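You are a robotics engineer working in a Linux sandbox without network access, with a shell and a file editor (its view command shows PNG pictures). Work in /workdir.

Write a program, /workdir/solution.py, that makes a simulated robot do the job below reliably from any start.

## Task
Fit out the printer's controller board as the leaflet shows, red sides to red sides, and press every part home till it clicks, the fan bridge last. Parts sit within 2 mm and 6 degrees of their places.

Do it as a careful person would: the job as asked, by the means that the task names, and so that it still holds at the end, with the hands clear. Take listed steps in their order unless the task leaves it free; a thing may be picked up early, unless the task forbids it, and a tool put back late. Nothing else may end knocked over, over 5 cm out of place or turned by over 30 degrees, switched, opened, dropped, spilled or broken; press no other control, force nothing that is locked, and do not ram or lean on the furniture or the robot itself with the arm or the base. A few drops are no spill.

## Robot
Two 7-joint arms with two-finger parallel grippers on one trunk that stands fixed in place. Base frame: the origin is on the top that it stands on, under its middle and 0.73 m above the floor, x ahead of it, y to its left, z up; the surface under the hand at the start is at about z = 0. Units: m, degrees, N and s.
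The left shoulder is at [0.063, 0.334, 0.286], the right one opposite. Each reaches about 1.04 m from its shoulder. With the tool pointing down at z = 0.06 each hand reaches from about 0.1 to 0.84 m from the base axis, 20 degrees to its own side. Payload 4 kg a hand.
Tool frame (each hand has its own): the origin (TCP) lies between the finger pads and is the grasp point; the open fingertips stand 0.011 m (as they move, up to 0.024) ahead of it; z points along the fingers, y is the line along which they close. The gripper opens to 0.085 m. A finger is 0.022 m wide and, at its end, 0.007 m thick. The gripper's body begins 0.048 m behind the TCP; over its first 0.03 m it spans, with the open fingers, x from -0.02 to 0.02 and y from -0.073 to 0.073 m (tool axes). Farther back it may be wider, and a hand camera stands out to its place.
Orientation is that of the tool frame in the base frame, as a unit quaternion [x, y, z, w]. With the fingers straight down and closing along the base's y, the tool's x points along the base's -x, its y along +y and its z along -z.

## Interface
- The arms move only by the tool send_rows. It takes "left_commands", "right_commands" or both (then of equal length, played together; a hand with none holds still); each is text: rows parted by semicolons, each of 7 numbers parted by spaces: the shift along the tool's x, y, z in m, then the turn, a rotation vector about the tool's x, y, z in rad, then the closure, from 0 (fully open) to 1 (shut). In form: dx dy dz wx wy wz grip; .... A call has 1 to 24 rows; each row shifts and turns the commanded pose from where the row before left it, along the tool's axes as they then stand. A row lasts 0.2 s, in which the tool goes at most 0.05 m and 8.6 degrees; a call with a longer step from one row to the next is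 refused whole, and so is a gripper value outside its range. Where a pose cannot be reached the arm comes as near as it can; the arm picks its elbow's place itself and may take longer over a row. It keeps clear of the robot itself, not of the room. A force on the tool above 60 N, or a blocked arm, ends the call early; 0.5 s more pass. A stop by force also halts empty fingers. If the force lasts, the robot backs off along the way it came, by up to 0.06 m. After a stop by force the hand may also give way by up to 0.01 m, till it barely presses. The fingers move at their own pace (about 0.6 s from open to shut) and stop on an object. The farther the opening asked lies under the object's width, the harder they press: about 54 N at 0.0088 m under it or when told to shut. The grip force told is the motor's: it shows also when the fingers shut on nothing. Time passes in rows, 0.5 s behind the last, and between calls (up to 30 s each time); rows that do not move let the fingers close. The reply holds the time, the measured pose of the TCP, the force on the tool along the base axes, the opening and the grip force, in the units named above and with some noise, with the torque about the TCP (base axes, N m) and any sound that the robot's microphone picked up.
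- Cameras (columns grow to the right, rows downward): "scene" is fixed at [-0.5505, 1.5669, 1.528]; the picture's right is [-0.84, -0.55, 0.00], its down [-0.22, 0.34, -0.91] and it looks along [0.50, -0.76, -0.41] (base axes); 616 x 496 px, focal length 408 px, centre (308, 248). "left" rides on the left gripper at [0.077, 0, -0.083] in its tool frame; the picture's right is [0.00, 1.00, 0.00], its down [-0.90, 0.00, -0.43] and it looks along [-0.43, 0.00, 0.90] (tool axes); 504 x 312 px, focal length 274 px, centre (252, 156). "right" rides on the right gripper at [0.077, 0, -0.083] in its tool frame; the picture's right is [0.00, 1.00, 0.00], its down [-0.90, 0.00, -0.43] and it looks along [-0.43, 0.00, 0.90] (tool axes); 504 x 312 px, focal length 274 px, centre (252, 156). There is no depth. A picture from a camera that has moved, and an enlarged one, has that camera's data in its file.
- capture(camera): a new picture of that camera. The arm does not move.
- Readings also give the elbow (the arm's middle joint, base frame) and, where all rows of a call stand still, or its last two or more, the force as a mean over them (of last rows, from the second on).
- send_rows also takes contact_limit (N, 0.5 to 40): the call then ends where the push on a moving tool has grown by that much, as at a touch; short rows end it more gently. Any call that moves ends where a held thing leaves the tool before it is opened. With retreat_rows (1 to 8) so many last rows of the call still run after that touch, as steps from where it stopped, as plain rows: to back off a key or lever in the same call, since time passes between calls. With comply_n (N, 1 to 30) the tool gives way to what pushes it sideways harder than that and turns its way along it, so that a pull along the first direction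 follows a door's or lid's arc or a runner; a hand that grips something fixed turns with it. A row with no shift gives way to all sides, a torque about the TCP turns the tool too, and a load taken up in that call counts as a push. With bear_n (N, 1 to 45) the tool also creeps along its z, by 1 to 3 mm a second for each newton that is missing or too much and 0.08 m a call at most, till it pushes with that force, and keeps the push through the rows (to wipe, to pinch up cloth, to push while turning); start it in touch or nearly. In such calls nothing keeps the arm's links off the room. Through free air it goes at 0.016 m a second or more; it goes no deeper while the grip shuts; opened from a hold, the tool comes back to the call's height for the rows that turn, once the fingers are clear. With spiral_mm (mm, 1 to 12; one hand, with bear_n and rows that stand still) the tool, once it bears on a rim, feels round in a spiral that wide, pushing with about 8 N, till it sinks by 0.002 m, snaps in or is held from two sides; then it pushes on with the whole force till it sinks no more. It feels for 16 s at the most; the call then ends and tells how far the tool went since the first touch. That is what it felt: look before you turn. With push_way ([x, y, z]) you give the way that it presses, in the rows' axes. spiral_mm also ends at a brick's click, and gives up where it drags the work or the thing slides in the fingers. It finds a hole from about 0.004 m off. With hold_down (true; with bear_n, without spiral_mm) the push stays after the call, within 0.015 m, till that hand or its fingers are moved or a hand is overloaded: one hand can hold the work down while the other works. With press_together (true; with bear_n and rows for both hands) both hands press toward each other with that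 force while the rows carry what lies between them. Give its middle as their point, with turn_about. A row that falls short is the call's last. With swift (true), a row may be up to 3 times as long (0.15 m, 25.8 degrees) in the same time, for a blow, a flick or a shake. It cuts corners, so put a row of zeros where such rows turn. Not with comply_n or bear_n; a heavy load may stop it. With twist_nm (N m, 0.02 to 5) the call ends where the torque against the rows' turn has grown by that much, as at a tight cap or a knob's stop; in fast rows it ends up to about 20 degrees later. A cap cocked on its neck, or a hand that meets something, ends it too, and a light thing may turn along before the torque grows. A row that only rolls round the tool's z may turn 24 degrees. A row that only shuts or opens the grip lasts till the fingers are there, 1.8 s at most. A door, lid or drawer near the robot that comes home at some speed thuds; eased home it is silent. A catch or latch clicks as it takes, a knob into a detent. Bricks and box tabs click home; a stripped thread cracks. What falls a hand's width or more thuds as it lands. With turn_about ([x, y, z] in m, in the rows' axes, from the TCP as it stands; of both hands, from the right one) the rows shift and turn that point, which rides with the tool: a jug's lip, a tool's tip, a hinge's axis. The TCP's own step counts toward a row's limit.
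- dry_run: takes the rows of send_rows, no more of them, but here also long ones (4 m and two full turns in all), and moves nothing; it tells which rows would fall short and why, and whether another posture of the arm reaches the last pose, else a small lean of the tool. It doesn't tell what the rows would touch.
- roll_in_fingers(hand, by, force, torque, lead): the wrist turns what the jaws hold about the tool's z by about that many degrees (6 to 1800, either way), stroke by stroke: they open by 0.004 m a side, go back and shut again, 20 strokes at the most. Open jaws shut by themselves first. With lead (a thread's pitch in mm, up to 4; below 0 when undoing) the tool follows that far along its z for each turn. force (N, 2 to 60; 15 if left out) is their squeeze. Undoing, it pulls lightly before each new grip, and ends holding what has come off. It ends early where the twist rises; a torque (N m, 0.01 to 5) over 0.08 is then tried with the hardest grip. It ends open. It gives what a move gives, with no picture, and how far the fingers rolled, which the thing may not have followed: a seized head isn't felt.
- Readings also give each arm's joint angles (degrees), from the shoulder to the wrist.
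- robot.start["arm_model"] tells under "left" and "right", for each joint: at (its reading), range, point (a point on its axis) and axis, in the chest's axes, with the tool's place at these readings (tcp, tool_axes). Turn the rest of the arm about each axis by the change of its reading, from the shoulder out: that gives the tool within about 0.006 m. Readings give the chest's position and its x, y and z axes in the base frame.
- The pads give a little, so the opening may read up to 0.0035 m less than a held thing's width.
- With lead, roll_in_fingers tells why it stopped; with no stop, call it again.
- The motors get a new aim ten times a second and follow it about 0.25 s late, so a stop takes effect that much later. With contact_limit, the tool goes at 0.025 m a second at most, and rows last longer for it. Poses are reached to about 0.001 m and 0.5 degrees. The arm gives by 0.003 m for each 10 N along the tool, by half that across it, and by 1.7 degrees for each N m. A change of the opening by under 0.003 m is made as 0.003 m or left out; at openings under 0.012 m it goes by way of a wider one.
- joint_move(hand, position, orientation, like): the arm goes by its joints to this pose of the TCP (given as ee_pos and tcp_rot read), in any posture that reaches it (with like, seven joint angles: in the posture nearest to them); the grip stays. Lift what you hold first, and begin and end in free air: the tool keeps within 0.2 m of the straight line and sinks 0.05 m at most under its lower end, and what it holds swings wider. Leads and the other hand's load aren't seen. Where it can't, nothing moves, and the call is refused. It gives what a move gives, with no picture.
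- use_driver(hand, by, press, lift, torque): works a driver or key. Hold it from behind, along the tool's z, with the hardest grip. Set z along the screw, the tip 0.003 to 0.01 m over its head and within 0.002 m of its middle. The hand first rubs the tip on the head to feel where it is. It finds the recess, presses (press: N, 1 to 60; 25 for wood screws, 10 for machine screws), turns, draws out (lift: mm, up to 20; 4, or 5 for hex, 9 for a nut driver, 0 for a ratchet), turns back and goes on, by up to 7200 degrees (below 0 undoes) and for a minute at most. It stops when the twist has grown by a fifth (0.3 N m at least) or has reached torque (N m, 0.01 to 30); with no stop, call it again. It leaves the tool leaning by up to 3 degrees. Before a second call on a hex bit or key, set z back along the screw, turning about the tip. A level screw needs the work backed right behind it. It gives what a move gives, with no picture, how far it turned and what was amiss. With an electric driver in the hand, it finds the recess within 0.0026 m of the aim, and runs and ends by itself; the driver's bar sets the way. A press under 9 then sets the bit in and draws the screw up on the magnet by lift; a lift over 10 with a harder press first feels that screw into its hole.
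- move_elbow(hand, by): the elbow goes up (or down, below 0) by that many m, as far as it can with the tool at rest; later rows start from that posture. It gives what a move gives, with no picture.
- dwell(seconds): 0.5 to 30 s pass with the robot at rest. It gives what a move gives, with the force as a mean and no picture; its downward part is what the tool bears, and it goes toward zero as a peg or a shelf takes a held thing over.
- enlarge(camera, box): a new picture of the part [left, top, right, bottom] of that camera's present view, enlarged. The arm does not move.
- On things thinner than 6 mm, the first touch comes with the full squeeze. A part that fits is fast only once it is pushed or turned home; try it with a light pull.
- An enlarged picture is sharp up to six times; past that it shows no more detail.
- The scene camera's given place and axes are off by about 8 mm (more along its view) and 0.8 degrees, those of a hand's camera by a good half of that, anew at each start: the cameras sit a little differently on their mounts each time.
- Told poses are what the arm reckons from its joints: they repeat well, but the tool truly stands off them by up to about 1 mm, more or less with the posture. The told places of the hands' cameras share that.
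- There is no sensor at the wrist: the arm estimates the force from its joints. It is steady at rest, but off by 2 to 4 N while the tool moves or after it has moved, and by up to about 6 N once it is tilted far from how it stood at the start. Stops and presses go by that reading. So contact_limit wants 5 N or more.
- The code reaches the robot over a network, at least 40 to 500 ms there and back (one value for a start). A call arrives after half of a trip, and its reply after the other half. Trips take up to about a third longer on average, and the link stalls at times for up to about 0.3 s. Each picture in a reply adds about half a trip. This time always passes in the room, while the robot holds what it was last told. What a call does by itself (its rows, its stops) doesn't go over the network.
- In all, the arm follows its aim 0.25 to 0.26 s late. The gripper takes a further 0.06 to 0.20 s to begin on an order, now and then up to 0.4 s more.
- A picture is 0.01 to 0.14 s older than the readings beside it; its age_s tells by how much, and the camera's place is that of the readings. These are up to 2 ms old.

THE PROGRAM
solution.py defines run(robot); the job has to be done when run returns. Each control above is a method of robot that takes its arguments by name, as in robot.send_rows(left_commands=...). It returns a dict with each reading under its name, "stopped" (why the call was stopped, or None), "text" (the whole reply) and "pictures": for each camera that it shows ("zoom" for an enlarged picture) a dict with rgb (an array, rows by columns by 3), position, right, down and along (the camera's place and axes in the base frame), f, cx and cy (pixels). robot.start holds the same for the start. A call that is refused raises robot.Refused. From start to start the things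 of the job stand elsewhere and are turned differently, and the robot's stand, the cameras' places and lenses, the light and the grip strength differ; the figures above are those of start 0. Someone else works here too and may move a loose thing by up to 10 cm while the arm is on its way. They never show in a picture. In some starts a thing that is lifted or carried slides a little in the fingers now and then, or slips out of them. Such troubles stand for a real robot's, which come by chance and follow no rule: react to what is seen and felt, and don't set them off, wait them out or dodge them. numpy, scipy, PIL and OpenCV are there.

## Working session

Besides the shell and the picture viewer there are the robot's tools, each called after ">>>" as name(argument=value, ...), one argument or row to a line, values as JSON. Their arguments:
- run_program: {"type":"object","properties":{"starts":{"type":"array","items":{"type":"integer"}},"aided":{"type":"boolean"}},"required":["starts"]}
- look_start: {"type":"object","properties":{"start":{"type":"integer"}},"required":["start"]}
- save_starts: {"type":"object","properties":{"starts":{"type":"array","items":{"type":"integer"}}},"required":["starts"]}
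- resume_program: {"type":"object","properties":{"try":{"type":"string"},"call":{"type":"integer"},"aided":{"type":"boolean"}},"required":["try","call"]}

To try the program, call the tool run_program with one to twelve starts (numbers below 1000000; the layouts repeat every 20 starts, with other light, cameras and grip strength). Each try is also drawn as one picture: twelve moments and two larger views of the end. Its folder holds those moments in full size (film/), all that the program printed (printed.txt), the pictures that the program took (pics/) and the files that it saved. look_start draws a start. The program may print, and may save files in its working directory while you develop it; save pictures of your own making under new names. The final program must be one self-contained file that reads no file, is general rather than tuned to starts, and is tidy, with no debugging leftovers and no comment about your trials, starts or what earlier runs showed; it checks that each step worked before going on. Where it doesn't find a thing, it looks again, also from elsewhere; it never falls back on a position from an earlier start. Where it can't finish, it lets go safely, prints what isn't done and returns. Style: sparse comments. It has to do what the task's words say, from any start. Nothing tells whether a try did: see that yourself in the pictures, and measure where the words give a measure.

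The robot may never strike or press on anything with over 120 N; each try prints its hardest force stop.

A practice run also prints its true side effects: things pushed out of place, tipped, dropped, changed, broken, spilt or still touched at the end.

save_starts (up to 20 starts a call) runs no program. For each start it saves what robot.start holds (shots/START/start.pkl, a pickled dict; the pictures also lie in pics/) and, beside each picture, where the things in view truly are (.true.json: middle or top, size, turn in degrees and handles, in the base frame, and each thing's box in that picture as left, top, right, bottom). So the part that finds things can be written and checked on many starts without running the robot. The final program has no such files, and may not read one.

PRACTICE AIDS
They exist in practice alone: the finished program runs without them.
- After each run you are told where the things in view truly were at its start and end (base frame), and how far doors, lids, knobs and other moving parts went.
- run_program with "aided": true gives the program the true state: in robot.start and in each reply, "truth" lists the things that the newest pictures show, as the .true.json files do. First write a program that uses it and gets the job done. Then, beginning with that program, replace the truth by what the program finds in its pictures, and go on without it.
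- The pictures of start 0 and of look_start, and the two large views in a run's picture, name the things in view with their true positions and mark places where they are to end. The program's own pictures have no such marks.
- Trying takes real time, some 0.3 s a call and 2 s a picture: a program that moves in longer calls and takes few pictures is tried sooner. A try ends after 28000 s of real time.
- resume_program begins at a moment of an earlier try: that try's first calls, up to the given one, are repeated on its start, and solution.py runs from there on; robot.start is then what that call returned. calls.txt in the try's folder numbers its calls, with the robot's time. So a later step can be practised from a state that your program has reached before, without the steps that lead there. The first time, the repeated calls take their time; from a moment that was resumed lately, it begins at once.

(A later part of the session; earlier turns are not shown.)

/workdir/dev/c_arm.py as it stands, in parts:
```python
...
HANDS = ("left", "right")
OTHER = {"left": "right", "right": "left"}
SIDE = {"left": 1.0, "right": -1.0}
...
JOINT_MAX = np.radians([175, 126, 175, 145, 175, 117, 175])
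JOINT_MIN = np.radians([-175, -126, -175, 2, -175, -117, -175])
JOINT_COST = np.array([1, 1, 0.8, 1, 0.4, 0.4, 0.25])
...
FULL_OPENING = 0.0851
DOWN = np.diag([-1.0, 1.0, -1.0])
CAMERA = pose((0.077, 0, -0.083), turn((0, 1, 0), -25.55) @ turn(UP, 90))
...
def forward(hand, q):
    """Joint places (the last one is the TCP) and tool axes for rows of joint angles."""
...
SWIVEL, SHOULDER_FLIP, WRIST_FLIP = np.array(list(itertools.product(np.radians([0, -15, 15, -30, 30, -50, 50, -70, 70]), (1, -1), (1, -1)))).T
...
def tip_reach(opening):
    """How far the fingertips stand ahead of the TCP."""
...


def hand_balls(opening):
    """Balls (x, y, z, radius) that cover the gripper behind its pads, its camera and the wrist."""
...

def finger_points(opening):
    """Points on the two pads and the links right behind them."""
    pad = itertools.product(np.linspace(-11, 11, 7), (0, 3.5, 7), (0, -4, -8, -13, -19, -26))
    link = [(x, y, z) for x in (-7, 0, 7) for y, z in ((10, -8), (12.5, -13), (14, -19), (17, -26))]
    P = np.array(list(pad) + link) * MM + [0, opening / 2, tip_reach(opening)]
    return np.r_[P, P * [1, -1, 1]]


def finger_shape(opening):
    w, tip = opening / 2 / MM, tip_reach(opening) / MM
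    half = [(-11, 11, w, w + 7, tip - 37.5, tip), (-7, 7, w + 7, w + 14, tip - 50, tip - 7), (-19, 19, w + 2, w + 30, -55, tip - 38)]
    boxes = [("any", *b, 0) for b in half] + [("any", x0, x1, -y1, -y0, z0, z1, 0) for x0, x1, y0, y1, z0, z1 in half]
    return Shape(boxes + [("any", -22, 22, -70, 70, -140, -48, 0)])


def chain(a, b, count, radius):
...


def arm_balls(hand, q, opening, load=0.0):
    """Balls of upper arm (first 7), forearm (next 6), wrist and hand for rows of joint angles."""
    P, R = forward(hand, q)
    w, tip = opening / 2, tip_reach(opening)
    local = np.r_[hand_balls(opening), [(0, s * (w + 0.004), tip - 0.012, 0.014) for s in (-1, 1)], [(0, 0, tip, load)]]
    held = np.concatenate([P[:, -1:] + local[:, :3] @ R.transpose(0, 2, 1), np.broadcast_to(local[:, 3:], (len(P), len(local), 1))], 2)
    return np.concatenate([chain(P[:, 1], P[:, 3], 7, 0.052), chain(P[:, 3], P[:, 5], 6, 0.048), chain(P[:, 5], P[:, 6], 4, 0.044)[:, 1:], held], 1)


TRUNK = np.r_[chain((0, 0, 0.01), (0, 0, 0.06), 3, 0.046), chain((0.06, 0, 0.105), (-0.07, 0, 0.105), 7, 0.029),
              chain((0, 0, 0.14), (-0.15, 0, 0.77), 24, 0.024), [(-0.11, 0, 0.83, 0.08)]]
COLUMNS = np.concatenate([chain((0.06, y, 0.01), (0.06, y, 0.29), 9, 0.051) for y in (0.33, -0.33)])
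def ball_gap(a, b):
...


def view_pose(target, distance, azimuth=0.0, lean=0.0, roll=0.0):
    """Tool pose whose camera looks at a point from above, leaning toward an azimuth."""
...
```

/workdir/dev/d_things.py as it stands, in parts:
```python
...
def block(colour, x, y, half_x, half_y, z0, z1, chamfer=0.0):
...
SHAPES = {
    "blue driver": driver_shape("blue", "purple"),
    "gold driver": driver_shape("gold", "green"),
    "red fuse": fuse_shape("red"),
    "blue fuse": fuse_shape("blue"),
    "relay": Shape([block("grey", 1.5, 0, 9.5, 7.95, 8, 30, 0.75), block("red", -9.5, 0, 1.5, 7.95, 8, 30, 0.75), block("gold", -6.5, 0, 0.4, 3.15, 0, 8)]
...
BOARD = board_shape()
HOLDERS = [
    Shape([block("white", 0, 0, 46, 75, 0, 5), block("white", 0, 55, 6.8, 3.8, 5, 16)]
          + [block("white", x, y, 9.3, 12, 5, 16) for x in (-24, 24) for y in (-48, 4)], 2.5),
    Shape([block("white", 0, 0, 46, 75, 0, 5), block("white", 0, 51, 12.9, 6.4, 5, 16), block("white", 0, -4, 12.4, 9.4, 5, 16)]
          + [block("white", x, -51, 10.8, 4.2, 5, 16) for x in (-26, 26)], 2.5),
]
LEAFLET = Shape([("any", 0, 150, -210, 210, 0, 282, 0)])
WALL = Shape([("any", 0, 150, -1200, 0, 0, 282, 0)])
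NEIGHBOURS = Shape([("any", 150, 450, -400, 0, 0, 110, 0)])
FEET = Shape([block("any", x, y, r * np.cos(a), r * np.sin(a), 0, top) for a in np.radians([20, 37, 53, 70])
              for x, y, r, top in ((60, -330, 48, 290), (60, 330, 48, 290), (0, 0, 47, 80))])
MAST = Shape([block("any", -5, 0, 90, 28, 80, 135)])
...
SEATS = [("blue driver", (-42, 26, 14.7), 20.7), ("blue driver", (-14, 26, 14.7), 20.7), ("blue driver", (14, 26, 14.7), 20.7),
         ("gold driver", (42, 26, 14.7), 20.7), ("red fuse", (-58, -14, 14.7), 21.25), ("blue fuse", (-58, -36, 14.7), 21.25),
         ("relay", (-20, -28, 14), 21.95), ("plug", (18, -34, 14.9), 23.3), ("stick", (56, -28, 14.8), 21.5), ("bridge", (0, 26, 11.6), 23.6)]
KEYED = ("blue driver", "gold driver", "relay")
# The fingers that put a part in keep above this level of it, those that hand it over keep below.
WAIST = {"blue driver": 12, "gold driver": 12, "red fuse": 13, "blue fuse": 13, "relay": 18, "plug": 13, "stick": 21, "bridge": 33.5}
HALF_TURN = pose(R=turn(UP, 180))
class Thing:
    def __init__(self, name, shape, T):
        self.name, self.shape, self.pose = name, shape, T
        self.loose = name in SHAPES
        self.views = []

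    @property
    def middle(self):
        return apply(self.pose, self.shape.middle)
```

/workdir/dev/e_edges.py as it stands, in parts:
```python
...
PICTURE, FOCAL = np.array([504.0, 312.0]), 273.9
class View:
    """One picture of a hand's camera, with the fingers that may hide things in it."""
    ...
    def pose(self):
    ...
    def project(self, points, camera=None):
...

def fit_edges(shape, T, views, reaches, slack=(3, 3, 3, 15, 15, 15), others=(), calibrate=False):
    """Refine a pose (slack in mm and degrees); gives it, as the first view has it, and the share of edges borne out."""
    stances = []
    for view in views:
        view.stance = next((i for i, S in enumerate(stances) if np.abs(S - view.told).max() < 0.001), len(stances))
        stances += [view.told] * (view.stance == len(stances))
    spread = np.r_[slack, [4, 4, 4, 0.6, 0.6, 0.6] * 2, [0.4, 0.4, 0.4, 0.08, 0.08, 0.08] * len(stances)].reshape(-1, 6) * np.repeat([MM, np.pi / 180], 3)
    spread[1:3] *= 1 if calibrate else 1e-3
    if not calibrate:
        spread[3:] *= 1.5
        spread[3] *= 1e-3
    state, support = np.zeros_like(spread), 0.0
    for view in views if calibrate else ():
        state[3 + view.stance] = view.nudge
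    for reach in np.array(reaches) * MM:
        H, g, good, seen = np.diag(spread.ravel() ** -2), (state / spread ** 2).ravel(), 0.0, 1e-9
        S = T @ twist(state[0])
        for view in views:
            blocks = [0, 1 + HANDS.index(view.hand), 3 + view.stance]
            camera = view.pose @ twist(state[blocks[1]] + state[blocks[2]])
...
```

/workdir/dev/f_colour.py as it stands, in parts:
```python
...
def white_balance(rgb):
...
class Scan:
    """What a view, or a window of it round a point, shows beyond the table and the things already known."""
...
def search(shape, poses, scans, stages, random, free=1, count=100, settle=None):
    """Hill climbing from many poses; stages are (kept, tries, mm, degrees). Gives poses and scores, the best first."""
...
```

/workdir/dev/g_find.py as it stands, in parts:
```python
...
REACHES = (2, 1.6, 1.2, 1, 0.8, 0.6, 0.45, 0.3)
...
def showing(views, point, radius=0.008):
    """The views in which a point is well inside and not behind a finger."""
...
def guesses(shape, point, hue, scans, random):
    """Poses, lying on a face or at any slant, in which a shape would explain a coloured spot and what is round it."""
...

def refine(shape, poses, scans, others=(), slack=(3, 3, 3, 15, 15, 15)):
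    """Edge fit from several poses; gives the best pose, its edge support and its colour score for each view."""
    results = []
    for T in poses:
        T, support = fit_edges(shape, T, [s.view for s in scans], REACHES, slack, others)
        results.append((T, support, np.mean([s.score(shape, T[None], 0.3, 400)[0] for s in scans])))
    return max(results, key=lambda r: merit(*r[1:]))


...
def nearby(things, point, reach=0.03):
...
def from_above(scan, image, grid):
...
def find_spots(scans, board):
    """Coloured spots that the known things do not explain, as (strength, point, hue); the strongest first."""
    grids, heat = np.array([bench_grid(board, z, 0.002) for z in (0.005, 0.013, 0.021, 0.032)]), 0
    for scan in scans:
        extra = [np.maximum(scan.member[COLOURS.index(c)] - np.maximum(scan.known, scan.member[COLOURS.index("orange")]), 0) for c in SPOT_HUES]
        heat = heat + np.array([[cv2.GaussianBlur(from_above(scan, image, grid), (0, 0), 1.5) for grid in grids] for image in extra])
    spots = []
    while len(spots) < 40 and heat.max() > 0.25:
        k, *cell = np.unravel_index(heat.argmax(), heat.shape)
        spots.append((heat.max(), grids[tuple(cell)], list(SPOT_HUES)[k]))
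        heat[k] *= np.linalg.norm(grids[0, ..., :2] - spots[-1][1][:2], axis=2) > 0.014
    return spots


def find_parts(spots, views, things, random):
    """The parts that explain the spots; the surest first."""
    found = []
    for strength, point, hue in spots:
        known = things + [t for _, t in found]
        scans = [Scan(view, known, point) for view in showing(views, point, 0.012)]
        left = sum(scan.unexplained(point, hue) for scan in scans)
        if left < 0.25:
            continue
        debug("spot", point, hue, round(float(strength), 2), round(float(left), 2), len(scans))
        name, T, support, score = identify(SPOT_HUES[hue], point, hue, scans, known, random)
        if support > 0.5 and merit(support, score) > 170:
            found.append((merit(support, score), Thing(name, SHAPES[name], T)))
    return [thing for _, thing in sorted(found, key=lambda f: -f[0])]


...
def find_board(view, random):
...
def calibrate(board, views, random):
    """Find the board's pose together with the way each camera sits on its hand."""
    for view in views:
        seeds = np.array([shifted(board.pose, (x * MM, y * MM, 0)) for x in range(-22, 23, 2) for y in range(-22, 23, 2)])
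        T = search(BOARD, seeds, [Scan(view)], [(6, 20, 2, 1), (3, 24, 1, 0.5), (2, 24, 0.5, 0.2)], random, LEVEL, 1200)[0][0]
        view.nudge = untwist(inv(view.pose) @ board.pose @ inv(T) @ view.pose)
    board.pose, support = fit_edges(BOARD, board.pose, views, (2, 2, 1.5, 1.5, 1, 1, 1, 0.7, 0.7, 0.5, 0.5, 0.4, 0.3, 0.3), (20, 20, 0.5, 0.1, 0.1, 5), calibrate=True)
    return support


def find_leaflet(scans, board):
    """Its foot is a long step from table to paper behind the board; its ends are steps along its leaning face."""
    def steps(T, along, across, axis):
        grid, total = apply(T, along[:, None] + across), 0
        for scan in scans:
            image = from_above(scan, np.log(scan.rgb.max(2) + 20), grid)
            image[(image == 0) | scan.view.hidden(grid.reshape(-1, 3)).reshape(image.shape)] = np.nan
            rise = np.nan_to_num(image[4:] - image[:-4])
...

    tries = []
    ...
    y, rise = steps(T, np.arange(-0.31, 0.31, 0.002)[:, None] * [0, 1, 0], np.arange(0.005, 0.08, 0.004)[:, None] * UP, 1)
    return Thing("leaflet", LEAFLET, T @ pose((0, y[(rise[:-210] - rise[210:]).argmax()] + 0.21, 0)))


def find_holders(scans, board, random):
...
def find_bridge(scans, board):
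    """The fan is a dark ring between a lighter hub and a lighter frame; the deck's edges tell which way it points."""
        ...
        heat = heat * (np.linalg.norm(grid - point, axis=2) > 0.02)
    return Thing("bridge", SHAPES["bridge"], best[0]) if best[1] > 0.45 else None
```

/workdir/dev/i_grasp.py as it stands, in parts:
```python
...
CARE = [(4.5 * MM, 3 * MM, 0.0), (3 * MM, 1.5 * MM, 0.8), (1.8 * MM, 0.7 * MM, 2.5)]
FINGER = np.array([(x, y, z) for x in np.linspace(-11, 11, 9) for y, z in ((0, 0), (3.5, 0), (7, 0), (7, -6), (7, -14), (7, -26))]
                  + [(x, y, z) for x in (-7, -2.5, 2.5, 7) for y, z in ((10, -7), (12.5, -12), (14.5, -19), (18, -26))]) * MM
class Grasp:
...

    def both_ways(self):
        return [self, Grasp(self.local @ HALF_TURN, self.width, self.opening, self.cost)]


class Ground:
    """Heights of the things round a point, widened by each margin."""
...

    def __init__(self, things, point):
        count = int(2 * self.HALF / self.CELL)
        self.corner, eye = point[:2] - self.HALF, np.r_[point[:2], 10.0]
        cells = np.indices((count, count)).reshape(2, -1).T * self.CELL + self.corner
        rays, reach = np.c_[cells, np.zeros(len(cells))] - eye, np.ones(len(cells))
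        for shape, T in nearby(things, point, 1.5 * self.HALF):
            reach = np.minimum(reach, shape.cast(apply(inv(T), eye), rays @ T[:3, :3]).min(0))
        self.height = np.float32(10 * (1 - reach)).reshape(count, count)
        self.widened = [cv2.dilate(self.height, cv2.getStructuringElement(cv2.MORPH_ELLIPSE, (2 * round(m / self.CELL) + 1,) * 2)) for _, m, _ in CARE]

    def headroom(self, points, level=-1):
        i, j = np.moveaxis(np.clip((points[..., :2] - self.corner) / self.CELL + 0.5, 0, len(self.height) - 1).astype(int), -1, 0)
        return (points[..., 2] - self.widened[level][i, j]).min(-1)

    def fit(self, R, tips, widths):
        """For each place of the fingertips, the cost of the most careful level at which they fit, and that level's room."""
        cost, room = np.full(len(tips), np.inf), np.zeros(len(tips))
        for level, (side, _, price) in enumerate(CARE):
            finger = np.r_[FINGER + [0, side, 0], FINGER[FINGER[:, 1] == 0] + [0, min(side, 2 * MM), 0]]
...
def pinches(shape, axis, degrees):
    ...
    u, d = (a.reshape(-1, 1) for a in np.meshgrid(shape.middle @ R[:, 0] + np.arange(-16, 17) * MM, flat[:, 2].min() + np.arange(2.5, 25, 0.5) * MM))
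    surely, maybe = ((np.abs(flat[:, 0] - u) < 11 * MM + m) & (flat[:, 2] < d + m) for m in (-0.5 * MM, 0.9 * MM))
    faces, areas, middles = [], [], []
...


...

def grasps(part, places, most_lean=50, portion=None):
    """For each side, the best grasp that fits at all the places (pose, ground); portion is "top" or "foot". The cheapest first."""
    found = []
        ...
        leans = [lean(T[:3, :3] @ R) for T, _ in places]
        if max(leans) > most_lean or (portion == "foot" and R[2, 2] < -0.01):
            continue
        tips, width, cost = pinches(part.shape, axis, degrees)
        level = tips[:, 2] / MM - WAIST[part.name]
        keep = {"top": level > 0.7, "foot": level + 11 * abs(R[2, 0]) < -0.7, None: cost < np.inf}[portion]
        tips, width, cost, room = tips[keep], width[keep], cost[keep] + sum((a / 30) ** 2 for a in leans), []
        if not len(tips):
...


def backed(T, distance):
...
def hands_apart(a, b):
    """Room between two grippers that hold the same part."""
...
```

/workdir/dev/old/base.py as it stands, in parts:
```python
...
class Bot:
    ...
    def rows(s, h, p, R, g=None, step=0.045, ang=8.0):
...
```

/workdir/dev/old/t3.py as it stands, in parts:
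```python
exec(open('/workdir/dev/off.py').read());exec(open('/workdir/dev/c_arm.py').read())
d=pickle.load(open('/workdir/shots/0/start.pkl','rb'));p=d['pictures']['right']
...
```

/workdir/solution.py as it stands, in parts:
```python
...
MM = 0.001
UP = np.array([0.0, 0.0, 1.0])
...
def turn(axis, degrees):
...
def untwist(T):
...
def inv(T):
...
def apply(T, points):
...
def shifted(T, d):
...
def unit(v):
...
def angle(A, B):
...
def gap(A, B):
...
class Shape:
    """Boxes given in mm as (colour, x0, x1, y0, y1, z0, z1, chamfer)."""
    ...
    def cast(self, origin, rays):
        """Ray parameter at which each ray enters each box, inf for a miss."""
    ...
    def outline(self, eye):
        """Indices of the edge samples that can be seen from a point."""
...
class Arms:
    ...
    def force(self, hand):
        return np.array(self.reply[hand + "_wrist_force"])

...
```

```bash
cd /workdir/dev && python3 - <<'E'
s=open('c_arm.py').read()
a=s.index('def arm_balls'); b=s.index('TRUNK =')
s=s[:a]+'''def arm_balls(hand, q, extra):
    """Balls of upper arm (first 7), forearm (next 6), wrist (next 3) and of what rides on the tool, for rows of joint angles."""
    P, R = forward(hand, q)
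    held = np.concatenate([P[:, -1:] + extra[:, :3] @ R.transpose(0, 2, 1), np.broadcast_to(extra[:, 3:], (len(P), len(extra), 1))], 2)
    return np.concatenate([chain(P[:, 1], P[:, 3], 7, 0.052), chain(P[:, 3], P[:, 5], 6, 0.048), chain(P[:, 5], P[:, 6], 4, 0.044)[:, 1:], held], 1)


'''+s[b:]
a=s.index('def finger_points'); b=s.index('def finger_shape')
s=s[:a]+s[b:]
open('c_arm.py','w').write(s.rstrip()+'\n')

s=open('d_things.py').read()
s=s.replace('("any", 0, 150, -1200, 0, 0, 282, 0)','("any", 0, 150, -2400, 0, 0, 282, 0)')
open('d_things.py','w').write(s)

s=open('e_edges.py').read()
s=s.replace("others=(), calibrate=False):","others=(), wander=0.6, calibrate=False):")
s=s.replace('''    spread = np.r_[slack, [4, 4, 4, 0.6, 0.6, 0.6] * 2, [0.4, 0.4, 0.4, 0.08, 0.08, 0.08] * len(stances)].reshape(-1, 6) * np.repeat([MM, np.pi / 180], 3)
    spread[1:3] *= 1 if calibrate else 1e-3
    if not calibrate:
        spread[3:] *= 1.5
        spread[3] *= 1e-3
''','''    spread = np.r_[slack, [4, 4, 4, 0.6, 0.6, 0.6] * 2, np.tile(wander * np.repeat([1, 0.2], 3), len(stances))].reshape(-1, 6) * np.repeat([MM, np.pi / 180], 3)
    spread[1:4] *= 1 if calibrate else 1e-3
''')
open('e_edges.py','w').write(s)

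s=open('g_find.py').read()
s=s.replace("(20, 20, 0.5, 0.1, 0.1, 5), calibrate=True)","(20, 20, 0.5, 0.1, 0.1, 5), wander=0.4, calibrate=True)")
s=s.replace('''def refine(shape, poses, scans, others=(), slack=(3, 3, 3, 15, 15, 15)):''','''def refine(shape, poses, scans, others=(), wander=0.6):''').replace("REACHES, slack, others)\n        results","REACHES, others=others, wander=wander)\n        results")
s=s.replace("heat = heat + np.array([[cv2.GaussianBlur(from_above(scan, image, grid), (0, 0), 1.5) for grid in grids] for image in extra])","heat = heat + np.array([[cv2.GaussianBlur(from_above(scan, image, grid), (0, 0), 1.5) for grid in grids] for image in extra]) ** 2")
s=s.replace("heat.max() > 0.25:\n        k","heat.max() > 0.12:\n        k")
s=s.replace('''def find_parts(spots, views, things, random):
    """The parts that explain the spots; the surest first."""''','''def find_parts(spots, zooms, things, random):
    """The parts that explain the spots, given the enlargements taken at each stance; the surest first."""''')
s=s.replace('''        scans = [Scan(view, known, point) for view in showing(views, point, 0.012)]
''','''        views = [min(some, key=lambda v: np.abs(v.project(point) / v.size - 0.5).max()) for some in (showing(z, point, 0.012) for z in zooms) if some]
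        scans = [Scan(view, known, point) for view in views]
''')
s=s.replace("T @ pose((0, y[(rise[:-210] - rise[210:]).argmax()] + 0.21, 0)))","shifted(T @ pose((0, y[(rise[:-210] - rise[210:]).argmax()] + 0.21, 0)), (-0.003, 0, 0)))")
open('g_find.py','w').write(s)
E
cat > h_motion.py <<'E'

# ---------------------------------------------------------------- moving the arms

class Trouble(Exception):
    """A step did not work out; the caller looks again and retries."""


def rows_between(start, goal, closure, step):
    d = inv(start) @ goal
    spin = untwist(d)[3:]
    n = int(max(1, np.ceil(np.linalg.norm(d[:3, 3]) / step), np.ceil(np.degrees(np.linalg.norm(spin)) / 8)))
    return [[*Rotation.from_rotvec(-spin * i / n).apply(d[:3, 3] / n), *spin / n, closure] for i in range(n)]


class Arms:
    """Both arms, their cameras, and the things that they have to keep clear of."""

    def __init__(self, robot):
        self.robot, self.reply = robot, robot.start
        self.closure = {h: 0.0 for h in HANDS}
        self.mount = {h: np.eye(4) for h in HANDS}
        self.gain = {h: white_balance(robot.start["pictures"][h]["rgb"]) for h in HANDS}
        self.held = {h: None for h in HANDS}
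        self.things = []
        self.clicks = 0
        self.random = np.random.default_rng(0)

    def call(self, control, **arguments):
        self.reply = {**self.reply, **getattr(self.robot, control)(**arguments)}
        self.clicks += sum("click" in line for line in self.reply["text"].splitlines())
        debug_reply(self, control, arguments)
        for hand in HANDS:
            if self.held[hand]:
                part, grasp = self.held[hand]
                part.pose = self.tool(hand) @ inv(grasp.local)
        return self.reply

    def tool(self, hand):
        return pose(self.reply[hand + "_ee_pos"], Rotation.from_quat(self.reply[hand + "_tcp_rot"]).as_matrix())

    def joints(self, hand):
        return np.radians(self.reply[hand + "_joint angles"])

    def opening(self, hand):
        return self.reply[hand + "_opening"]

    def send(self, hand, rows, **options):
        for i in range(0, len(rows), 24):
            text = "; ".join(" ".join(f"{v:.6f}" for v in row) for row in rows[i:i + 24])
            if self.call("send_rows", **{hand + "_commands": text}, **options)["stopped"]:
                break
        return self.reply["stopped"]

    def still(self, hand, count):
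        return [[0, 0, 0, 0, 0, 0, self.closure[hand]]] * count

    def line(self, hand, goal, step=0.02, **options):
        """Straight move; gives the reason if it was stopped."""
        return self.send(hand, rows_between(self.tool(hand), goal, self.closure[hand], step) + self.still(hand, 2), **options)

    def move(self, hand, goal, step=0.02, exact=False, **options):
        """Straight move that has to arrive."""
        for _ in range(4 if exact else 1):
            if self.line(hand, goal, step, **options):
                raise Trouble(f"the {hand} hand was stopped: {self.reply['stopped']}")
            if gap(self.tool(hand), goal) < 0.2 * MM and angle(self.tool(hand), goal) < 0.25:
                break
        if gap(self.tool(hand), goal) > 4 * MM:
            raise Trouble(f"the {hand} hand fell short")

    def set_opening(self, hand, width):
        self.closure[hand] = float(np.clip(1 - width / FULL_OPENING, 0, 1))
        self.send(hand, self.still(hand, 3))

    def gear(self, hand, opening=None, held=None):
        """Balls round a hand, its fingertips and its load."""
        opening = self.opening(hand) if opening is None else opening
        balls = np.r_[hand_balls(opening), [(0, s * (opening / 2 + 0.004), tip_reach(opening) - 0.012, 0.014) for s in (-1, 1)]]
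        if held or self.held[hand]:
            part, grasp = held or self.held[hand]
            half = np.ptp(part.shape.corners, axis=0) / 2
            along = np.array([max(half[0] - 0.015, 0), 0, 0])
            ends = apply(inv(grasp.local), [part.shape.middle - along, part.shape.middle + along])
            balls = np.r_[balls, chain(*ends, 5 if along[0] else 1, np.linalg.norm(half - along))]
        return balls

    def balls(self, hand):
        return arm_balls(hand, self.joints(hand), self.gear(hand))[0]

    def standing(self, *but):
        but = [*but, *(held[0] for held in self.held.values() if held)]
        return [t for t in self.things if t not in but]

    def clearance(self, hand, q, gear, things, other=True):
        """For rows of joint angles, the room to the table, the things and the robot itself."""
        balls = arm_balls(hand, q, gear)
        centres, radii = balls[:, 4:, :3].reshape(-1, 3), balls[:, 4:, 3].ravel()
        free = centres[:, 2] - radii
        for thing in things:
            local = apply(inv(thing.pose), centres)
            near = np.linalg.norm(local - thing.shape.middle, axis=1) - radii < thing.shape.radius + 0.04
            if near.any() and thing.name != "robot":
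                free[near] = np.minimum(free[near], thing.shape.distance(local[near]) - radii[near])
        gaps = [free.reshape(len(balls), -1).min(1), ball_gap(balls, np.r_[TRUNK, COLUMNS[COLUMNS[:, 1] * SIDE[hand] < 0]]),
                ball_gap(balls[:, 11:], COLUMNS), ball_gap(balls[:, 14:], balls[:, :5])]
        return np.min(gaps + ([ball_gap(balls, self.balls(OTHER[hand])) - 0.01] if other else []), 0)

    def choices(self, hand, goal, then=None, gear=None, other=True, but=None):
        """Good postures at a goal, the cheapest first; 'then' is a pose near by and an opening to which the hand goes on."""
        q, room = postures(hand, goal)
        index, things = np.flatnonzero(room > 5), self.standing(but)
        if len(index) and then:
            following, more = postures(hand, then[0])
            room = np.where(np.abs(following - q).max(1) < 1.0, np.minimum(room, more), -1)
            index = np.flatnonzero(room > 5)
            if len(index):
                index = index[self.clearance(hand, following[index], hand_balls(then[1]), things, False) > 0.003]
        if len(index):
            index = index[self.clearance(hand, q[index], self.gear(hand) if gear is None else gear, things, other) > 0.008]
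        cost = np.abs(q - self.joints(hand)) @ JOINT_COST + 2.5 * np.abs(SWIVEL) + 15 / np.maximum(room, 1)
        return [(cost[i], q[i]) for i in sorted(index, key=lambda i: cost[i])]

    def path_clear(self, hand, a, b):
        t = np.linspace(0, 1, 3 + int(np.abs(b - a) @ JOINT_COST / 0.05))
        q = a + (b - a) * t[:, None]
        tcp = forward(hand, q)[0][:, -1]
        along = np.clip((tcp - tcp[0]) @ unit(tcp[-1] - tcp[0]), 0, np.linalg.norm(tcp[-1] - tcp[0]))
        stray = np.linalg.norm(tcp - tcp[0] - along[:, None] * unit(tcp[-1] - tcp[0]), axis=1).max()
        if stray > 0.17 or tcp[:, 2].min() < min(tcp[0, 2], tcp[-1, 2]) - 0.04:
            return False
        free = self.clearance(hand, q, self.gear(hand), self.standing())
        travelled = np.abs(b - a) @ JOINT_COST * t
        needed = np.minimum(0.02, np.minimum(free[0] + 0.03 * travelled, free[-1] + 0.03 * travelled[::-1]) - 0.003)
        return bool((free >= needed).all())

    def route(self, hand, goal):
        """Joint waypoints from the present posture to a goal posture, or None."""
        start = self.joints(hand)
        if self.path_clear(hand, start, goal):
            return [goal]
        outward, inward = [], []
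        for trial in range(80):
            share = self.random.choice([0, 1, self.random.uniform(0.1, 0.9)], p=[0.15, 0.15, 0.7])
            via = start + (goal - start) * share + self.random.normal(0, 0.05 + 0.007 * trial, 7)
            via[1] -= np.sign(via[1]) * self.random.uniform(0, 0.4)
            via = np.clip(via, JOINT_MIN + 0.15, JOINT_MAX - 0.1)
            if self.clearance(hand, via, self.gear(hand), self.standing())[0] < 0.03:
                continue
            first, second = self.path_clear(hand, start, via), self.path_clear(hand, via, goal)
            if first and second:
                return [via, goal]
            for a, b in [(via, v) for v in inward[-3:] if first] + [(v, via) for v in outward[-3:] if second]:
                if self.path_clear(hand, a, b):
                    return [a, b, goal]
            outward += [via] * first
            inward += [via] * second
        return None

    def follow(self, hand, way, goal):
        for q in way:
            places, R = forward(hand, q)
            T = goal if q is way[-1] else pose(places[0, -1], R[0])
            self.call("joint_move", hand=hand, position=T[:3, 3].tolist(), like=np.degrees(q).tolist(),
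                      orientation=Rotation.from_matrix(T[:3, :3]).as_quat().tolist())
            if self.reply["stopped"]:
                raise Trouble(f"the {hand} arm was stopped: {self.reply['stopped']}")

    def travel(self, hand, goal, among=None, may_park=True):
        """Go to a pose through free air, in one of the given postures or any; the other arm makes way if it has to."""
        for _, q in (among or self.choices(hand, goal))[:4]:
            way = self.clearance(hand, q, self.gear(hand), [])[0] > 0 and self.route(hand, q)
            if way:
                try:
                    return self.follow(hand, way, goal)
                except self.robot.Refused as refusal:
                    debug("refused", refusal)
                    continue
        if not may_park:
            raise Trouble(f"no way for the {hand} arm")
        self.park(OTHER[hand])
        self.travel(hand, goal, among, may_park=False)

    def park(self, hand):
        """Take a hand out to its own side."""
        spot = np.array([0.3, 0.58 * SIDE[hand], 0.33])
        if np.linalg.norm(self.tool(hand)[:3, 3] - spot) < 0.02:
            return
        goals = [pose(spot, turn(UP, a) @ DOWN) for a in range(0, 360, 45)]
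        for goal in sorted(goals, key=lambda T: min([c for c, _ in self.choices(hand, T)], default=99))[:3]:
            try:
                return self.travel(hand, goal, may_park=False)
            except Trouble:
                continue
        raise Trouble(f"the {hand} arm cannot make way")
E
cat > j_look.py <<'E'

# ---------------------------------------------------------------- looking

class Lost(Trouble):
    """A part is not where it was thought to be."""


AROUND = range(0, 360, 45)


class Eyes(Arms):
    """Keeps the list of things true by looking at them."""

    def zoom(self, hand, low, high):
        return self.call("enlarge", camera=hand, box=[*map(float, low), *map(float, high)])["pictures"]["zoom"]

    def pixel(self, hand, point):
        x, y, z = apply(inv(self.tool(hand) @ CAMERA @ self.mount[hand]), point)
        return PICTURE / 2 + FOCAL * np.array([x, y]) / max(z, 0.01), z

    def picture(self, hand, point, size):
        """An enlargement in which a thing of that size at that point fits."""
        centre, depth = self.pixel(hand, point)
        half = PICTURE / 2 / np.clip(PICTURE[1] * depth / (FOCAL * size), 1, 6)
        centre = np.clip(centre, half, PICTURE - half)
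        return View(self, hand, self.zoom(hand, centre - half, centre + half))

    def panorama(self, hand):
        """The whole view at twice the size."""
        tiles = [[self.zoom(hand, PICTURE / 2 * (u, v), PICTURE / 2 * (u + 1, v + 1)) for u in (0, 1)] for v in (0, 1)]
        return View(self, hand, {**tiles[0][0], "rgb": np.vstack([np.hstack([t["rgb"] for t in row]) for row in tiles])})

    def rest(self):
        self.call("dwell", seconds=0.6)

    def vantages(self, hand, point, azimuths, lean, distances, subject=None):
        """Places from which a hand's camera has a point in sight, as (cost, azimuth, tool pose, posture); the cheapest first."""
        found = []
        for azimuth, distance in itertools.product(azimuths, distances):
            eye = (view_pose(point, distance, azimuth, lean) @ CAMERA)[:3, 3]
            sight = chain(eye, point + 0.06 * unit(eye - point), 12, 0.01)
            if any(a == azimuth for _, a, _, _ in found) or ball_gap(sight, np.r_[TRUNK, COLUMNS, self.balls(OTHER[hand])[:-7]]) < 0:
                continue
            if any(t.shape.cast(apply(inv(t.pose), eye), ((point - eye) @ t.pose[:3, :3])[None]).min() < 1 - 0.012 / distance for t in self.standing(subject)):
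                continue
            for roll in range(0, 360, 90):
                T = view_pose(point, distance, azimuth, lean, roll)
                for cost, q in self.choices(hand, T)[:1]:
                    if ball_gap(sight[2:], arm_balls(hand, q, np.zeros((0, 4)))[0, :13]) > 0:
                        found.append((cost + 20 * distance, azimuth, T, q))
        return sorted(found, key=lambda f: f[0])

    def face(self, hand, point, azimuths, lean, distances, subject=None):
        """Turn a hand's camera on a point; gives the azimuth it looks from, or None."""
        for cost, azimuth, T, q in self.vantages(hand, point, azimuths, lean, distances, subject)[:3]:
            way = self.route(hand, q)
            if way:
                try:
                    self.follow(hand, way, T)
                except self.robot.Refused:
                    continue
                self.rest()
                return azimuth
        return None

    def visit(self, stances):
        for hand, T in stances:
            self.park(OTHER[hand])
            if self.choices(hand, T):
                self.travel(hand, T)
                self.rest()
                yield hand

    def overview(self, attempt):
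        """Stances from which the hands together see the whole bench; later attempts look from elsewhere."""
        stances, y = [], self.board.pose[1, 3]
        for hand in HANDS[::-1]:
            if attempt == 0:
                stances += [(hand, view_pose((x, y + dy * SIDE[hand], 0), 0.48, roll=roll)) for x, dy, roll in ((0.25, 0.2, 0), (0.22, 0.12, 180))]
                continue
            self.park(hand)
            for x, dy in ((0.12, 0.02), (0.34, 0.05), (0.34, 0.28), (0.12, 0.28)):
                point = np.array([x, y + dy * SIDE[hand], 0.05])
                some = self.vantages(hand, point, np.add(AROUND, 15 * attempt), 25, (0.36, 0.45))
                stances += [(hand, some[self.random.integers(len(some))][2])] if some else []
        return stances

    def set_up(self):
        """Find the board, the leaflet and the way the cameras sit, and then all the rest."""
        wall = Thing("wall", WALL, pose((0.385, 1.2, 0), turn((0, 1, 0), 20)))
        self.things = [wall, Thing("robot", FEET, np.eye(4)), Thing("robot", MAST, np.eye(4))]
        for hand in HANDS:
            self.move(hand, shifted(self.tool(hand), UP * max(0.37 - self.tool(hand)[2, 3], 0)), 0.04)
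        for hand in self.visit([(h, view_pose((0.24, y, 0), 0.5)) for h, y in (("right", 0.1), ("right", -0.1), ("left", 0.3), ("left", 0.1))]):
            self.board = find_board(View(self, hand, self.call("capture", camera=hand)["pictures"][hand]), self.random)
            if self.board:
                break
        else:
            raise Trouble("the board is not to be seen")
        centre, far, near = self.board.middle, [], []
        self.things += [self.board, Thing("neighbours", NEIGHBOURS, pose((0, centre[1] - 0.46, 0)))]
        cover = Thing("cover", Shape([block("any", 230, 0, 250, 500, 0, 50)]), pose((0, centre[1], 0)))
        self.things.append(cover)
        for hand in HANDS[::-1]:
            far += [self.panorama(hand) for _ in self.visit([s for s in self.overview(0) if s[0] == hand])]
            for azimuths, lean in (((90, 45, 135), 35), ((0, 180), 25), ((270, 315, 225), 35), ((45, 225), 30), ((135, 315), 30)):
                if self.face(hand, centre, azimuths, lean, (0.24, 0.32, 0.4), cover) is not None:
                    near.append(self.picture(hand, centre, 0.14))
        self.things.remove(cover)
        support = calibrate(self.board, near + far, self.random)
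        debug("calibrated", len(near), len(far), support, self.board.pose[:3, 3], [untwist(m) * 1000 for m in self.mount.values()])
        if support < 0.5:
            raise Trouble("the board does not look as it should")
        wall.pose[1, 3] = self.board.pose[1, 3] - 0.35
        self.things.append(find_leaflet([Scan(view, [self.board]) for view in far], self.board))
        self.survey(0, far)

    def survey(self, attempt, views=None):
        """Find the holders and the loose parts anew."""
        for hand in HANDS:
            self.set_opening(hand, FULL_OPENING)
        stances = self.overview(attempt)
        views = views or [self.panorama(hand) for hand in self.visit(stances)]
        fixed = [t for t in self.things if not t.loose and t.name != "holder"]
        scans = [Scan(view, fixed) for view in views]
        holders = find_holders(scans, self.board, self.random)
        big = max(holders, [t for t in self.things if t.name == "holder"], key=len) + find_bridge(scans, self.board)
        spots, zooms = find_spots(scans, self.board), []
        self.things = fixed + big
        for hand in self.visit(stances[::-1]):
            zooms.append([])
            for _, point, _ in spots:
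                if (np.abs(self.pixel(hand, point)[0] / PICTURE - 0.5) < 0.48).all() and not showing(zooms[-1], point, 0.025):
                    zooms[-1].append(self.picture(hand, point, 0.05))
        for part in find_parts(spots, zooms, self.things, self.random):
            if sum(t.name == part.name for t in self.things) < sum(seat[0] == part.name for seat in SEATS):
                self.things.append(part)
        debug_survey(self, views)

    def locate(self, part, views, anew=False, wander=0.6):
        """Fit a part's pose, starting from where it is thought to be; gives the pose and the edge support."""
        shape, point, others = part.shape, part.middle, self.standing(part)
        views = showing(views, point, 0.004) or views
        if part.name == "bridge":
            return fit_edges(shape, part.pose, views, (4, 3) + REACHES, (3, 3, 3, 5, 5, 5), nearby(others, point, 0.1), wander)
        scans = [Scan(view, [t for t in others if t.name != "wall"], point) for view in views]
        stages = [(12, 16, 2.5, 10), (6, 20, 1.5, 5), (3, 24, 0.6, 2)]
        poses = [part.pose, *search(shape, np.tile(part.pose, (12, 1, 1)), scans, stages, self.random)[0]]
        if anew:
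            poses += [T for _, T in guesses(shape, point, None, scans, self.random)[:5]]
        T, support, _ = refine(shape, poses, scans, nearby(others, point), wander)
        if part.name not in KEYED and angle(T, part.pose) > 90:
            T = T @ HALF_TURN
        return T, support

    def inspect(self, part):
        """Look at a part from near by and from two sides, and place it and its neighbours anew."""
        point, views, azimuths = part.middle, [], AROUND
        for hand in sorted(HANDS, key=lambda h: (0.2 - point[1]) * SIDE[h]):
            while len(views) < 2:
                self.park(OTHER[hand])
                self.set_opening(hand, FULL_OPENING)
                azimuth = self.face(hand, point, azimuths, 30, np.array([0.22, 0.3, 0.38]) + 0.5 * part.shape.radius, part)
                if azimuth is None:
                    break
                views.append(self.picture(hand, point, 0.035 + 1.7 * part.shape.radius))
                azimuths = [a for a in azimuths if 80 < (a - azimuth) % 360 < 280]
        T, support = self.locate(part, views, anew=True) if views else (None, 0)
        debug_fit("inspect", part, T, support, views)
        if support < 0.55:
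            raise Lost(f"the {part.name} is not where it was")
        part.pose, part.views = T, views
        for other in self.standing(part):
            if other.loose and other.name != "bridge" and len(showing(views, other.middle, 0.006)) == 2:
                T, support = self.locate(other, views)
                other.pose = T if support > 0.6 else other.pose

    def register(self, view):
        """Shift a view so that it has the board just where it is known to be."""
        T, support = fit_edges(BOARD, self.board.pose, [view], REACHES, (2, 2, 2, 0.15, 0.15, 0.15), [(t.shape, t.pose) for t in self.things if t.name in SHAPES])
        debug("register", view.hand, round(float(support), 2), (T[:3, 3] - self.board.pose[:3, 3]) / MM)
        if support > 0.35:
            view.told = self.board.pose @ inv(T) @ view.told
        return view
E
python3 - <<'E'
s=open('/workdir/dev/g_find.py').read()
s=s.replace('''    return Thing("bridge", SHAPES["bridge"], best[0]) if best[1] > 0.45 else None''','''    if best[1] < 0.45:
        return []
    for scan in scans:
        scan.add(SHAPES["bridge"], best[0])
    return [Thing("bridge", SHAPES["bridge"], best[0])]''')
open('/workdir/dev/g_find.py','w').write(s)
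s=open('/workdir/dev/i_grasp.py').read()
s=s.replace('''    def __init__(self, things, point):
        count = int(2 * self.HALF / self.CELL)
''','''    def __init__(self, things, point, part=None):
        count = int(2 * self.HALF / self.CELL)
''')
s=s.replace('''        for shape, T in nearby(things, point, 1.5 * self.HALF):
''','''        for shape, T in nearby([t for t in things if t.shape is not MAST], point, 1.5 * self.HALF):
''')
s=s.replace('''        self.height = np.float32(10 * (1 - reach)).reshape(count, count)
        self.widened = [cv2.dilate(self.height, cv2.getStructuringElement(cv2.MORPH_ELLIPSE, (2 * round(m / self.CELL) + 1,) * 2)) for _, m, _ in CARE]

    def headroom(self, points, level=-1):
        i, j = np.moveaxis(np.clip((points[..., :2] - self.corner) / self.CELL + 0.5, 0, len(self.height) - 1).astype(int), -1, 0)
        return (points[..., 2] - self.widened[level][i, j]).min(-1)
''','''        height = np.float32(10 * (1 - reach)).reshape(count, count)
        disks = [cv2.getStructuringElement(cv2.MORPH_ELLIPSE, (2 * round(m / self.CELL) + 1,) * 2) for _, m, _ in CARE]
        self.heights = np.array([cv2.dilate(height, disk) for disk in disks] + [cv2.erode(height, disks[1])])
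        if part:
            hovering = self.headroom(apply(part.pose, part.shape.corners), -1)
            self.heights += hovering if abs(hovering) < 1.5 * MM else 0

    def headroom(self, points, level):
        i, j = np.moveaxis(np.clip((points[..., :2] - self.corner) / self.CELL + 0.5, 0, self.heights.shape[1] - 1).astype(int), -1, 0)
        return (points[..., 2] - self.heights[level][i, j]).min(-1)
''')
s=s.replace('''def grasps(part, places, most_lean=50, portion=None):
    """For each side, the best grasp that fits at all the places (pose, ground); portion is "top" or "foot". The cheapest first."""''','''def grasps(part, places, most_lean=50, above=-np.inf, below=np.inf):
    """For each side, the best grasp between two levels of the part that fits at all the places (pose, ground); the cheapest first."""''')
s=s.replace('''        if max(leans) > most_lean or (portion == "foot" and R[2, 2] < -0.01):''','''        if sum(leans) > most_lean * len(places) ** 0.5 or max(leans) > most_lean or (below < np.inf and R[2, 2] < -0.01):''')
s=s.replace('''        level = tips[:, 2] / MM - WAIST[part.name]
        keep = {"top": level > 0.7, "foot": level + 11 * abs(R[2, 0]) < -0.7, None: cost < np.inf}[portion]
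''','''        keep = (tips[:, 2] - PAD * abs(R[2, 0]) > above) & (tips[:, 2] + PAD * abs(R[2, 0]) < below)
''')
s=s.replace("np.abs(flat[:, 0] - u) < 11 * MM + m","np.abs(flat[:, 0] - u) < PAD + m").replace("FINGER = np.array([(x","PAD = 11 * MM\nFINGER = np.array([(x")
s=s.replace('''    def both_ways(self):''','''    @property
    def level(self):
        """The highest level of the part that the fingertips come to."""
        return apply(self.local, (0, 0, tip_reach(self.width)))[2] + PAD * abs(self.local[2, 0])

    def both_ways(self):''')
open('/workdir/dev/i_grasp.py','w').write(s)
s=open('/workdir/dev/d_things.py').read()
s=s.replace('"red fuse": 13, "blue fuse": 13,','"red fuse": 13.7, "blue fuse": 13.7,')
open('/workdir/dev/d_things.py','w').write(s)
E
cat > k_job.py <<'E'

# ---------------------------------------------------------------- the job

APPROACH = 0.06


class Job(Eyes):

    def seat_poses(self, name, place):
        T = self.board.pose @ pose(np.array(place) * MM)
        return [T] if name in KEYED else [T, T @ HALF_TURN]

    def reaches(self, hand, part, T, grasp, loaded=False):
        """Postures above a grasp of a part at a pose: drawn back along the fingers, or lifted with the part."""
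        goal = T @ grasp.local
        start = shifted(goal, UP * (APPROACH + part.shape.radius / 2)) if loaded else backed(goal, APPROACH)
        gear = self.gear(hand, grasp.opening, (part, grasp) if loaded else None)
        return start, self.choices(hand, start, (goal, grasp.opening), gear, other=False, but=part)

    def takes(self, hand, part, seats, level):
        """Upright grasps above a level with which a hand can put the part in, each with its seat."""
        ground = Ground(self.standing(part), seats[0][:3, 3])
        return [(g, S) for S in seats for grasp in grasps(part, [(S, ground)], 5, above=level) if abs(grasp.local[1, 1]) > 0.9
                for g in grasp.both_ways() if self.reaches(hand, part, S, g, True)[1]]

    def plan(self, part, T, seats):
        """The best way to pick a part at a pose: cost, hand, grasp, and the seat if that hand puts it in itself."""
        others, waist = self.standing(part), WAIST[part.name] * MM
        here, there = (T, Ground(others, apply(T, part.shape.middle), Thing(part.name, part.shape, T))), Ground(others, seats[0][:3, 3])
        ways = [(g.cost, g, S) for S in seats for g in grasps(part, [here, (S, there)], 46)]
        ways += [(g.cost + 3, g, None) for g in grasps(part, [here], below=waist - 0.7 * MM)]
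        givers = [h for h in HANDS if self.takes(OTHER[h], part, seats, waist + 0.7 * MM)] if any(S is None for _, _, S in ways) else []
        found = []
        for cost, grasp, S in sorted(ways, key=lambda w: w[0]):
            if found and cost > min(f[0] for f in found):
                break
            for hand, g in itertools.product(givers if S is None else HANDS, grasp.both_ways()):
                there = [(0,)] if S is None else self.reaches(hand, part, S, g, True)[1]
                here = there and self.reaches(hand, part, T, g)[1]
                if here:
                    found.append((cost + 0.05 * (here[0][0] + there[0][0]) + (S is None and g.local[2, 0] > 0), hand, g, S))
        return min(found, key=lambda f: f[0], default=None)

    def open_to(self, hand, width):
        if 0.3 * MM < abs(self.opening(hand) - width) < 4 * MM:
            self.set_opening(hand, width + 9 * MM)
        self.set_opening(hand, width)

    def grip(self, hand, part, grasp, squeeze):
        self.set_opening(hand, grasp.width - squeeze)
        debug("grip", hand, grasp.width, self.opening(hand), self.reply[hand + "_gripper_force"])
        if not max(grasp.width - 4 * MM, 0.6 * MM) < self.opening(hand) < grasp.width + 1.5 * MM or self.reply[hand + "_gripper_force"] < 5:
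            self.set_opening(hand, grasp.opening)
            raise Lost(f"the {hand} hand did not get hold of the {part.name}")

    def measure(self, hand, views, wander=0.6):
        """See how the part sits in the fingers."""
        part, grasp = self.held[hand]
        T, support = self.locate(part, views, wander=wander)
        debug_fit("held", part, T, support, views)
        if support < 0.4:
            raise Trouble(f"the {part.name} is not in the {hand} hand as it should be")
        part.pose, grasp.local = T, inv(T) @ self.tool(hand)

    def close_up(self, hand, part):
        return self.picture(hand, part.middle, 0.015 + 1.9 * part.shape.radius)

    def pick(self, hand, part, grasp, squeeze):
        start, postures = self.reaches(hand, part, part.pose, grasp)
        self.open_to(hand, grasp.opening)
        self.travel(hand, start, postures)
        self.move(hand, backed(part.pose @ grasp.local, 0.035))
        view, others = self.close_up(hand, part), nearby(self.standing(part), part.middle, 0.05)
        T, _ = fit_edges(part.shape, part.pose, [view, *part.views], REACHES, (2, 2, 2, 4, 4, 4), others)
        support = fit_edges(part.shape, T, [view], (0.4, 0.3), (0.3, 0.3, 0.3, 1, 1, 1), others)[1]
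        debug_fit("pick", part, T, support, [view])
        if support < 0.4 or gap(T, part.pose) > 4 * MM:
            raise Lost(f"the {part.name} has moved")
        part.pose, goal = T, T @ grasp.local
        try:
            self.move(hand, backed(goal, 0.025), exact=True)
            self.move(hand, goal, 0.003, contact_limit=8)
            self.grip(hand, part, grasp, squeeze)
        except Trouble as trouble:
            self.line(hand, start)
            raise Lost(str(trouble))
        self.held[hand] = part, grasp
        self.move(hand, shifted(goal, 0.015 * UP), 0.005)
        self.move(hand, shifted(start, 0.015 * UP))
        self.measure(hand, [self.close_up(hand, part)])

    def meeting(self, giver, part, held, takes):
        """A pose in the air, low and off the board if it can be, at which both hands can hold the part."""
        taker, found = OTHER[giver], []
        for trial in range(2500):
            if len(found) >= 12 or (found and trial > 500):
                break
            take, seat = takes[trial % len(takes)]
            a, b = held.local[:3, 2], take.local[:3, 2]
            across = turn(UP, self.random.normal(0, 30)) @ turn((1, 0, 0), self.random.normal(0, 15)) @ [0, -SIDE[giver], 0]
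            roll = self.random.uniform(-180, 180) if a @ b < -0.8 else self.random.normal(0, 25)
            R = turn(across, roll) @ Rotation.align_vectors([across, -UP], [a - b, a + b + 0.01], [np.inf, 1])[0].as_matrix()
            H = pose(self.random.uniform((0.16, -0.2, 0.08), (0.36, 0.2, 0.2 + 0.0003 * min(trial, 800))), R)
            give = self.choices(giver, H @ held.local, (backed(H @ held.local, 0.08), held.opening), other=False)
            get = give and self.choices(taker, backed(H @ take.local, 0.09), (H @ take.local, take.opening), self.gear(taker, take.opening), other=False)
            for (c1, q1), (c2, q2) in itertools.product(give[:2], get[:2]):
                if ball_gap(arm_balls(giver, q1, self.gear(giver))[0], arm_balls(taker, q2, self.gear(taker, take.opening))[0]) > 0.02:
                    over_board = BOARD.distance(apply(inv(self.board.pose), H[None, :3, 3] * [1, 1, 0]))[0] < 0.04
                    found.append((0.3 * (c1 + c2) + 20 * H[2, 3] + 1.5 * over_board, H, take, seat, q1, q2))
                    break
        if not found:
            raise Trouble("the hands find no place to meet")
        debug("meeting", trial, len(found), min(found, key=lambda f: f[0])[1][:3, 3])
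        return min(found, key=lambda f: f[0])[1:]

    def hand_over(self, giver, seats):
        taker, (part, held) = OTHER[giver], self.held[giver]
        level = max(held.level + 1.3 * MM, (WAIST[part.name] + 0.7) * MM)
        takes = [(g, S) for g, S in self.takes(taker, part, seats, level) if hands_apart(held, g) > 0]
        if not takes:
            raise Trouble(f"the {part.name} cannot be handed over as it is held")
        H, take, seat, q1, q2 = self.meeting(giver, part, held, takes)
        self.travel(giver, H @ held.local, [(0, q1)])
        self.open_to(taker, take.opening)
        self.travel(taker, backed(H @ take.local, 0.09), [(0, q2)], may_park=False)
        try:
            self.move(taker, backed(part.pose @ take.local, 0.03))
            self.measure(giver, [self.close_up(h, part) for h in (taker, giver)])
            take.local[2, 3] += max(held.level + 1.2 * MM - take.level, 0)
            goal = part.pose @ take.local
            self.move(taker, backed(goal, 0.014), exact=True)
            self.move(taker, goal, 0.003, contact_limit=6)
            self.grip(taker, part, take, 9 * MM)
        except Trouble:
            self.line(taker, backed(self.tool(taker), 0.07))
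            raise
        self.held[giver], self.held[taker] = None, (part, take)
        self.set_opening(giver, held.width + 9 * MM)
        self.move(giver, backed(self.tool(giver), 0.03), 0.008)
        self.move(giver, backed(self.tool(giver), 0.05))
        self.measure(taker, [self.close_up(h, part) for h in (taker, giver)])
        return seat

    def insert(self, hand, seat, rim):
        (part, grasp), watcher = self.held[hand], OTHER[hand]
        start, postures = self.reaches(hand, part, seat, grasp, True)
        if not postures:
            raise Trouble(f"the {part.name} cannot be put in as it is held")
        self.park(watcher)
        self.travel(hand, start, postures)
        hover = shifted(seat, UP * (rim - seat[2, 3] + 3 * MM))
        self.move(hand, shifted(hover, 0.012 * UP) @ grasp.local)
        self.set_opening(watcher, FULL_OPENING)
        eye = apply(self.tool(hand), CAMERA[:3, 3]) - seat[:3, 3]
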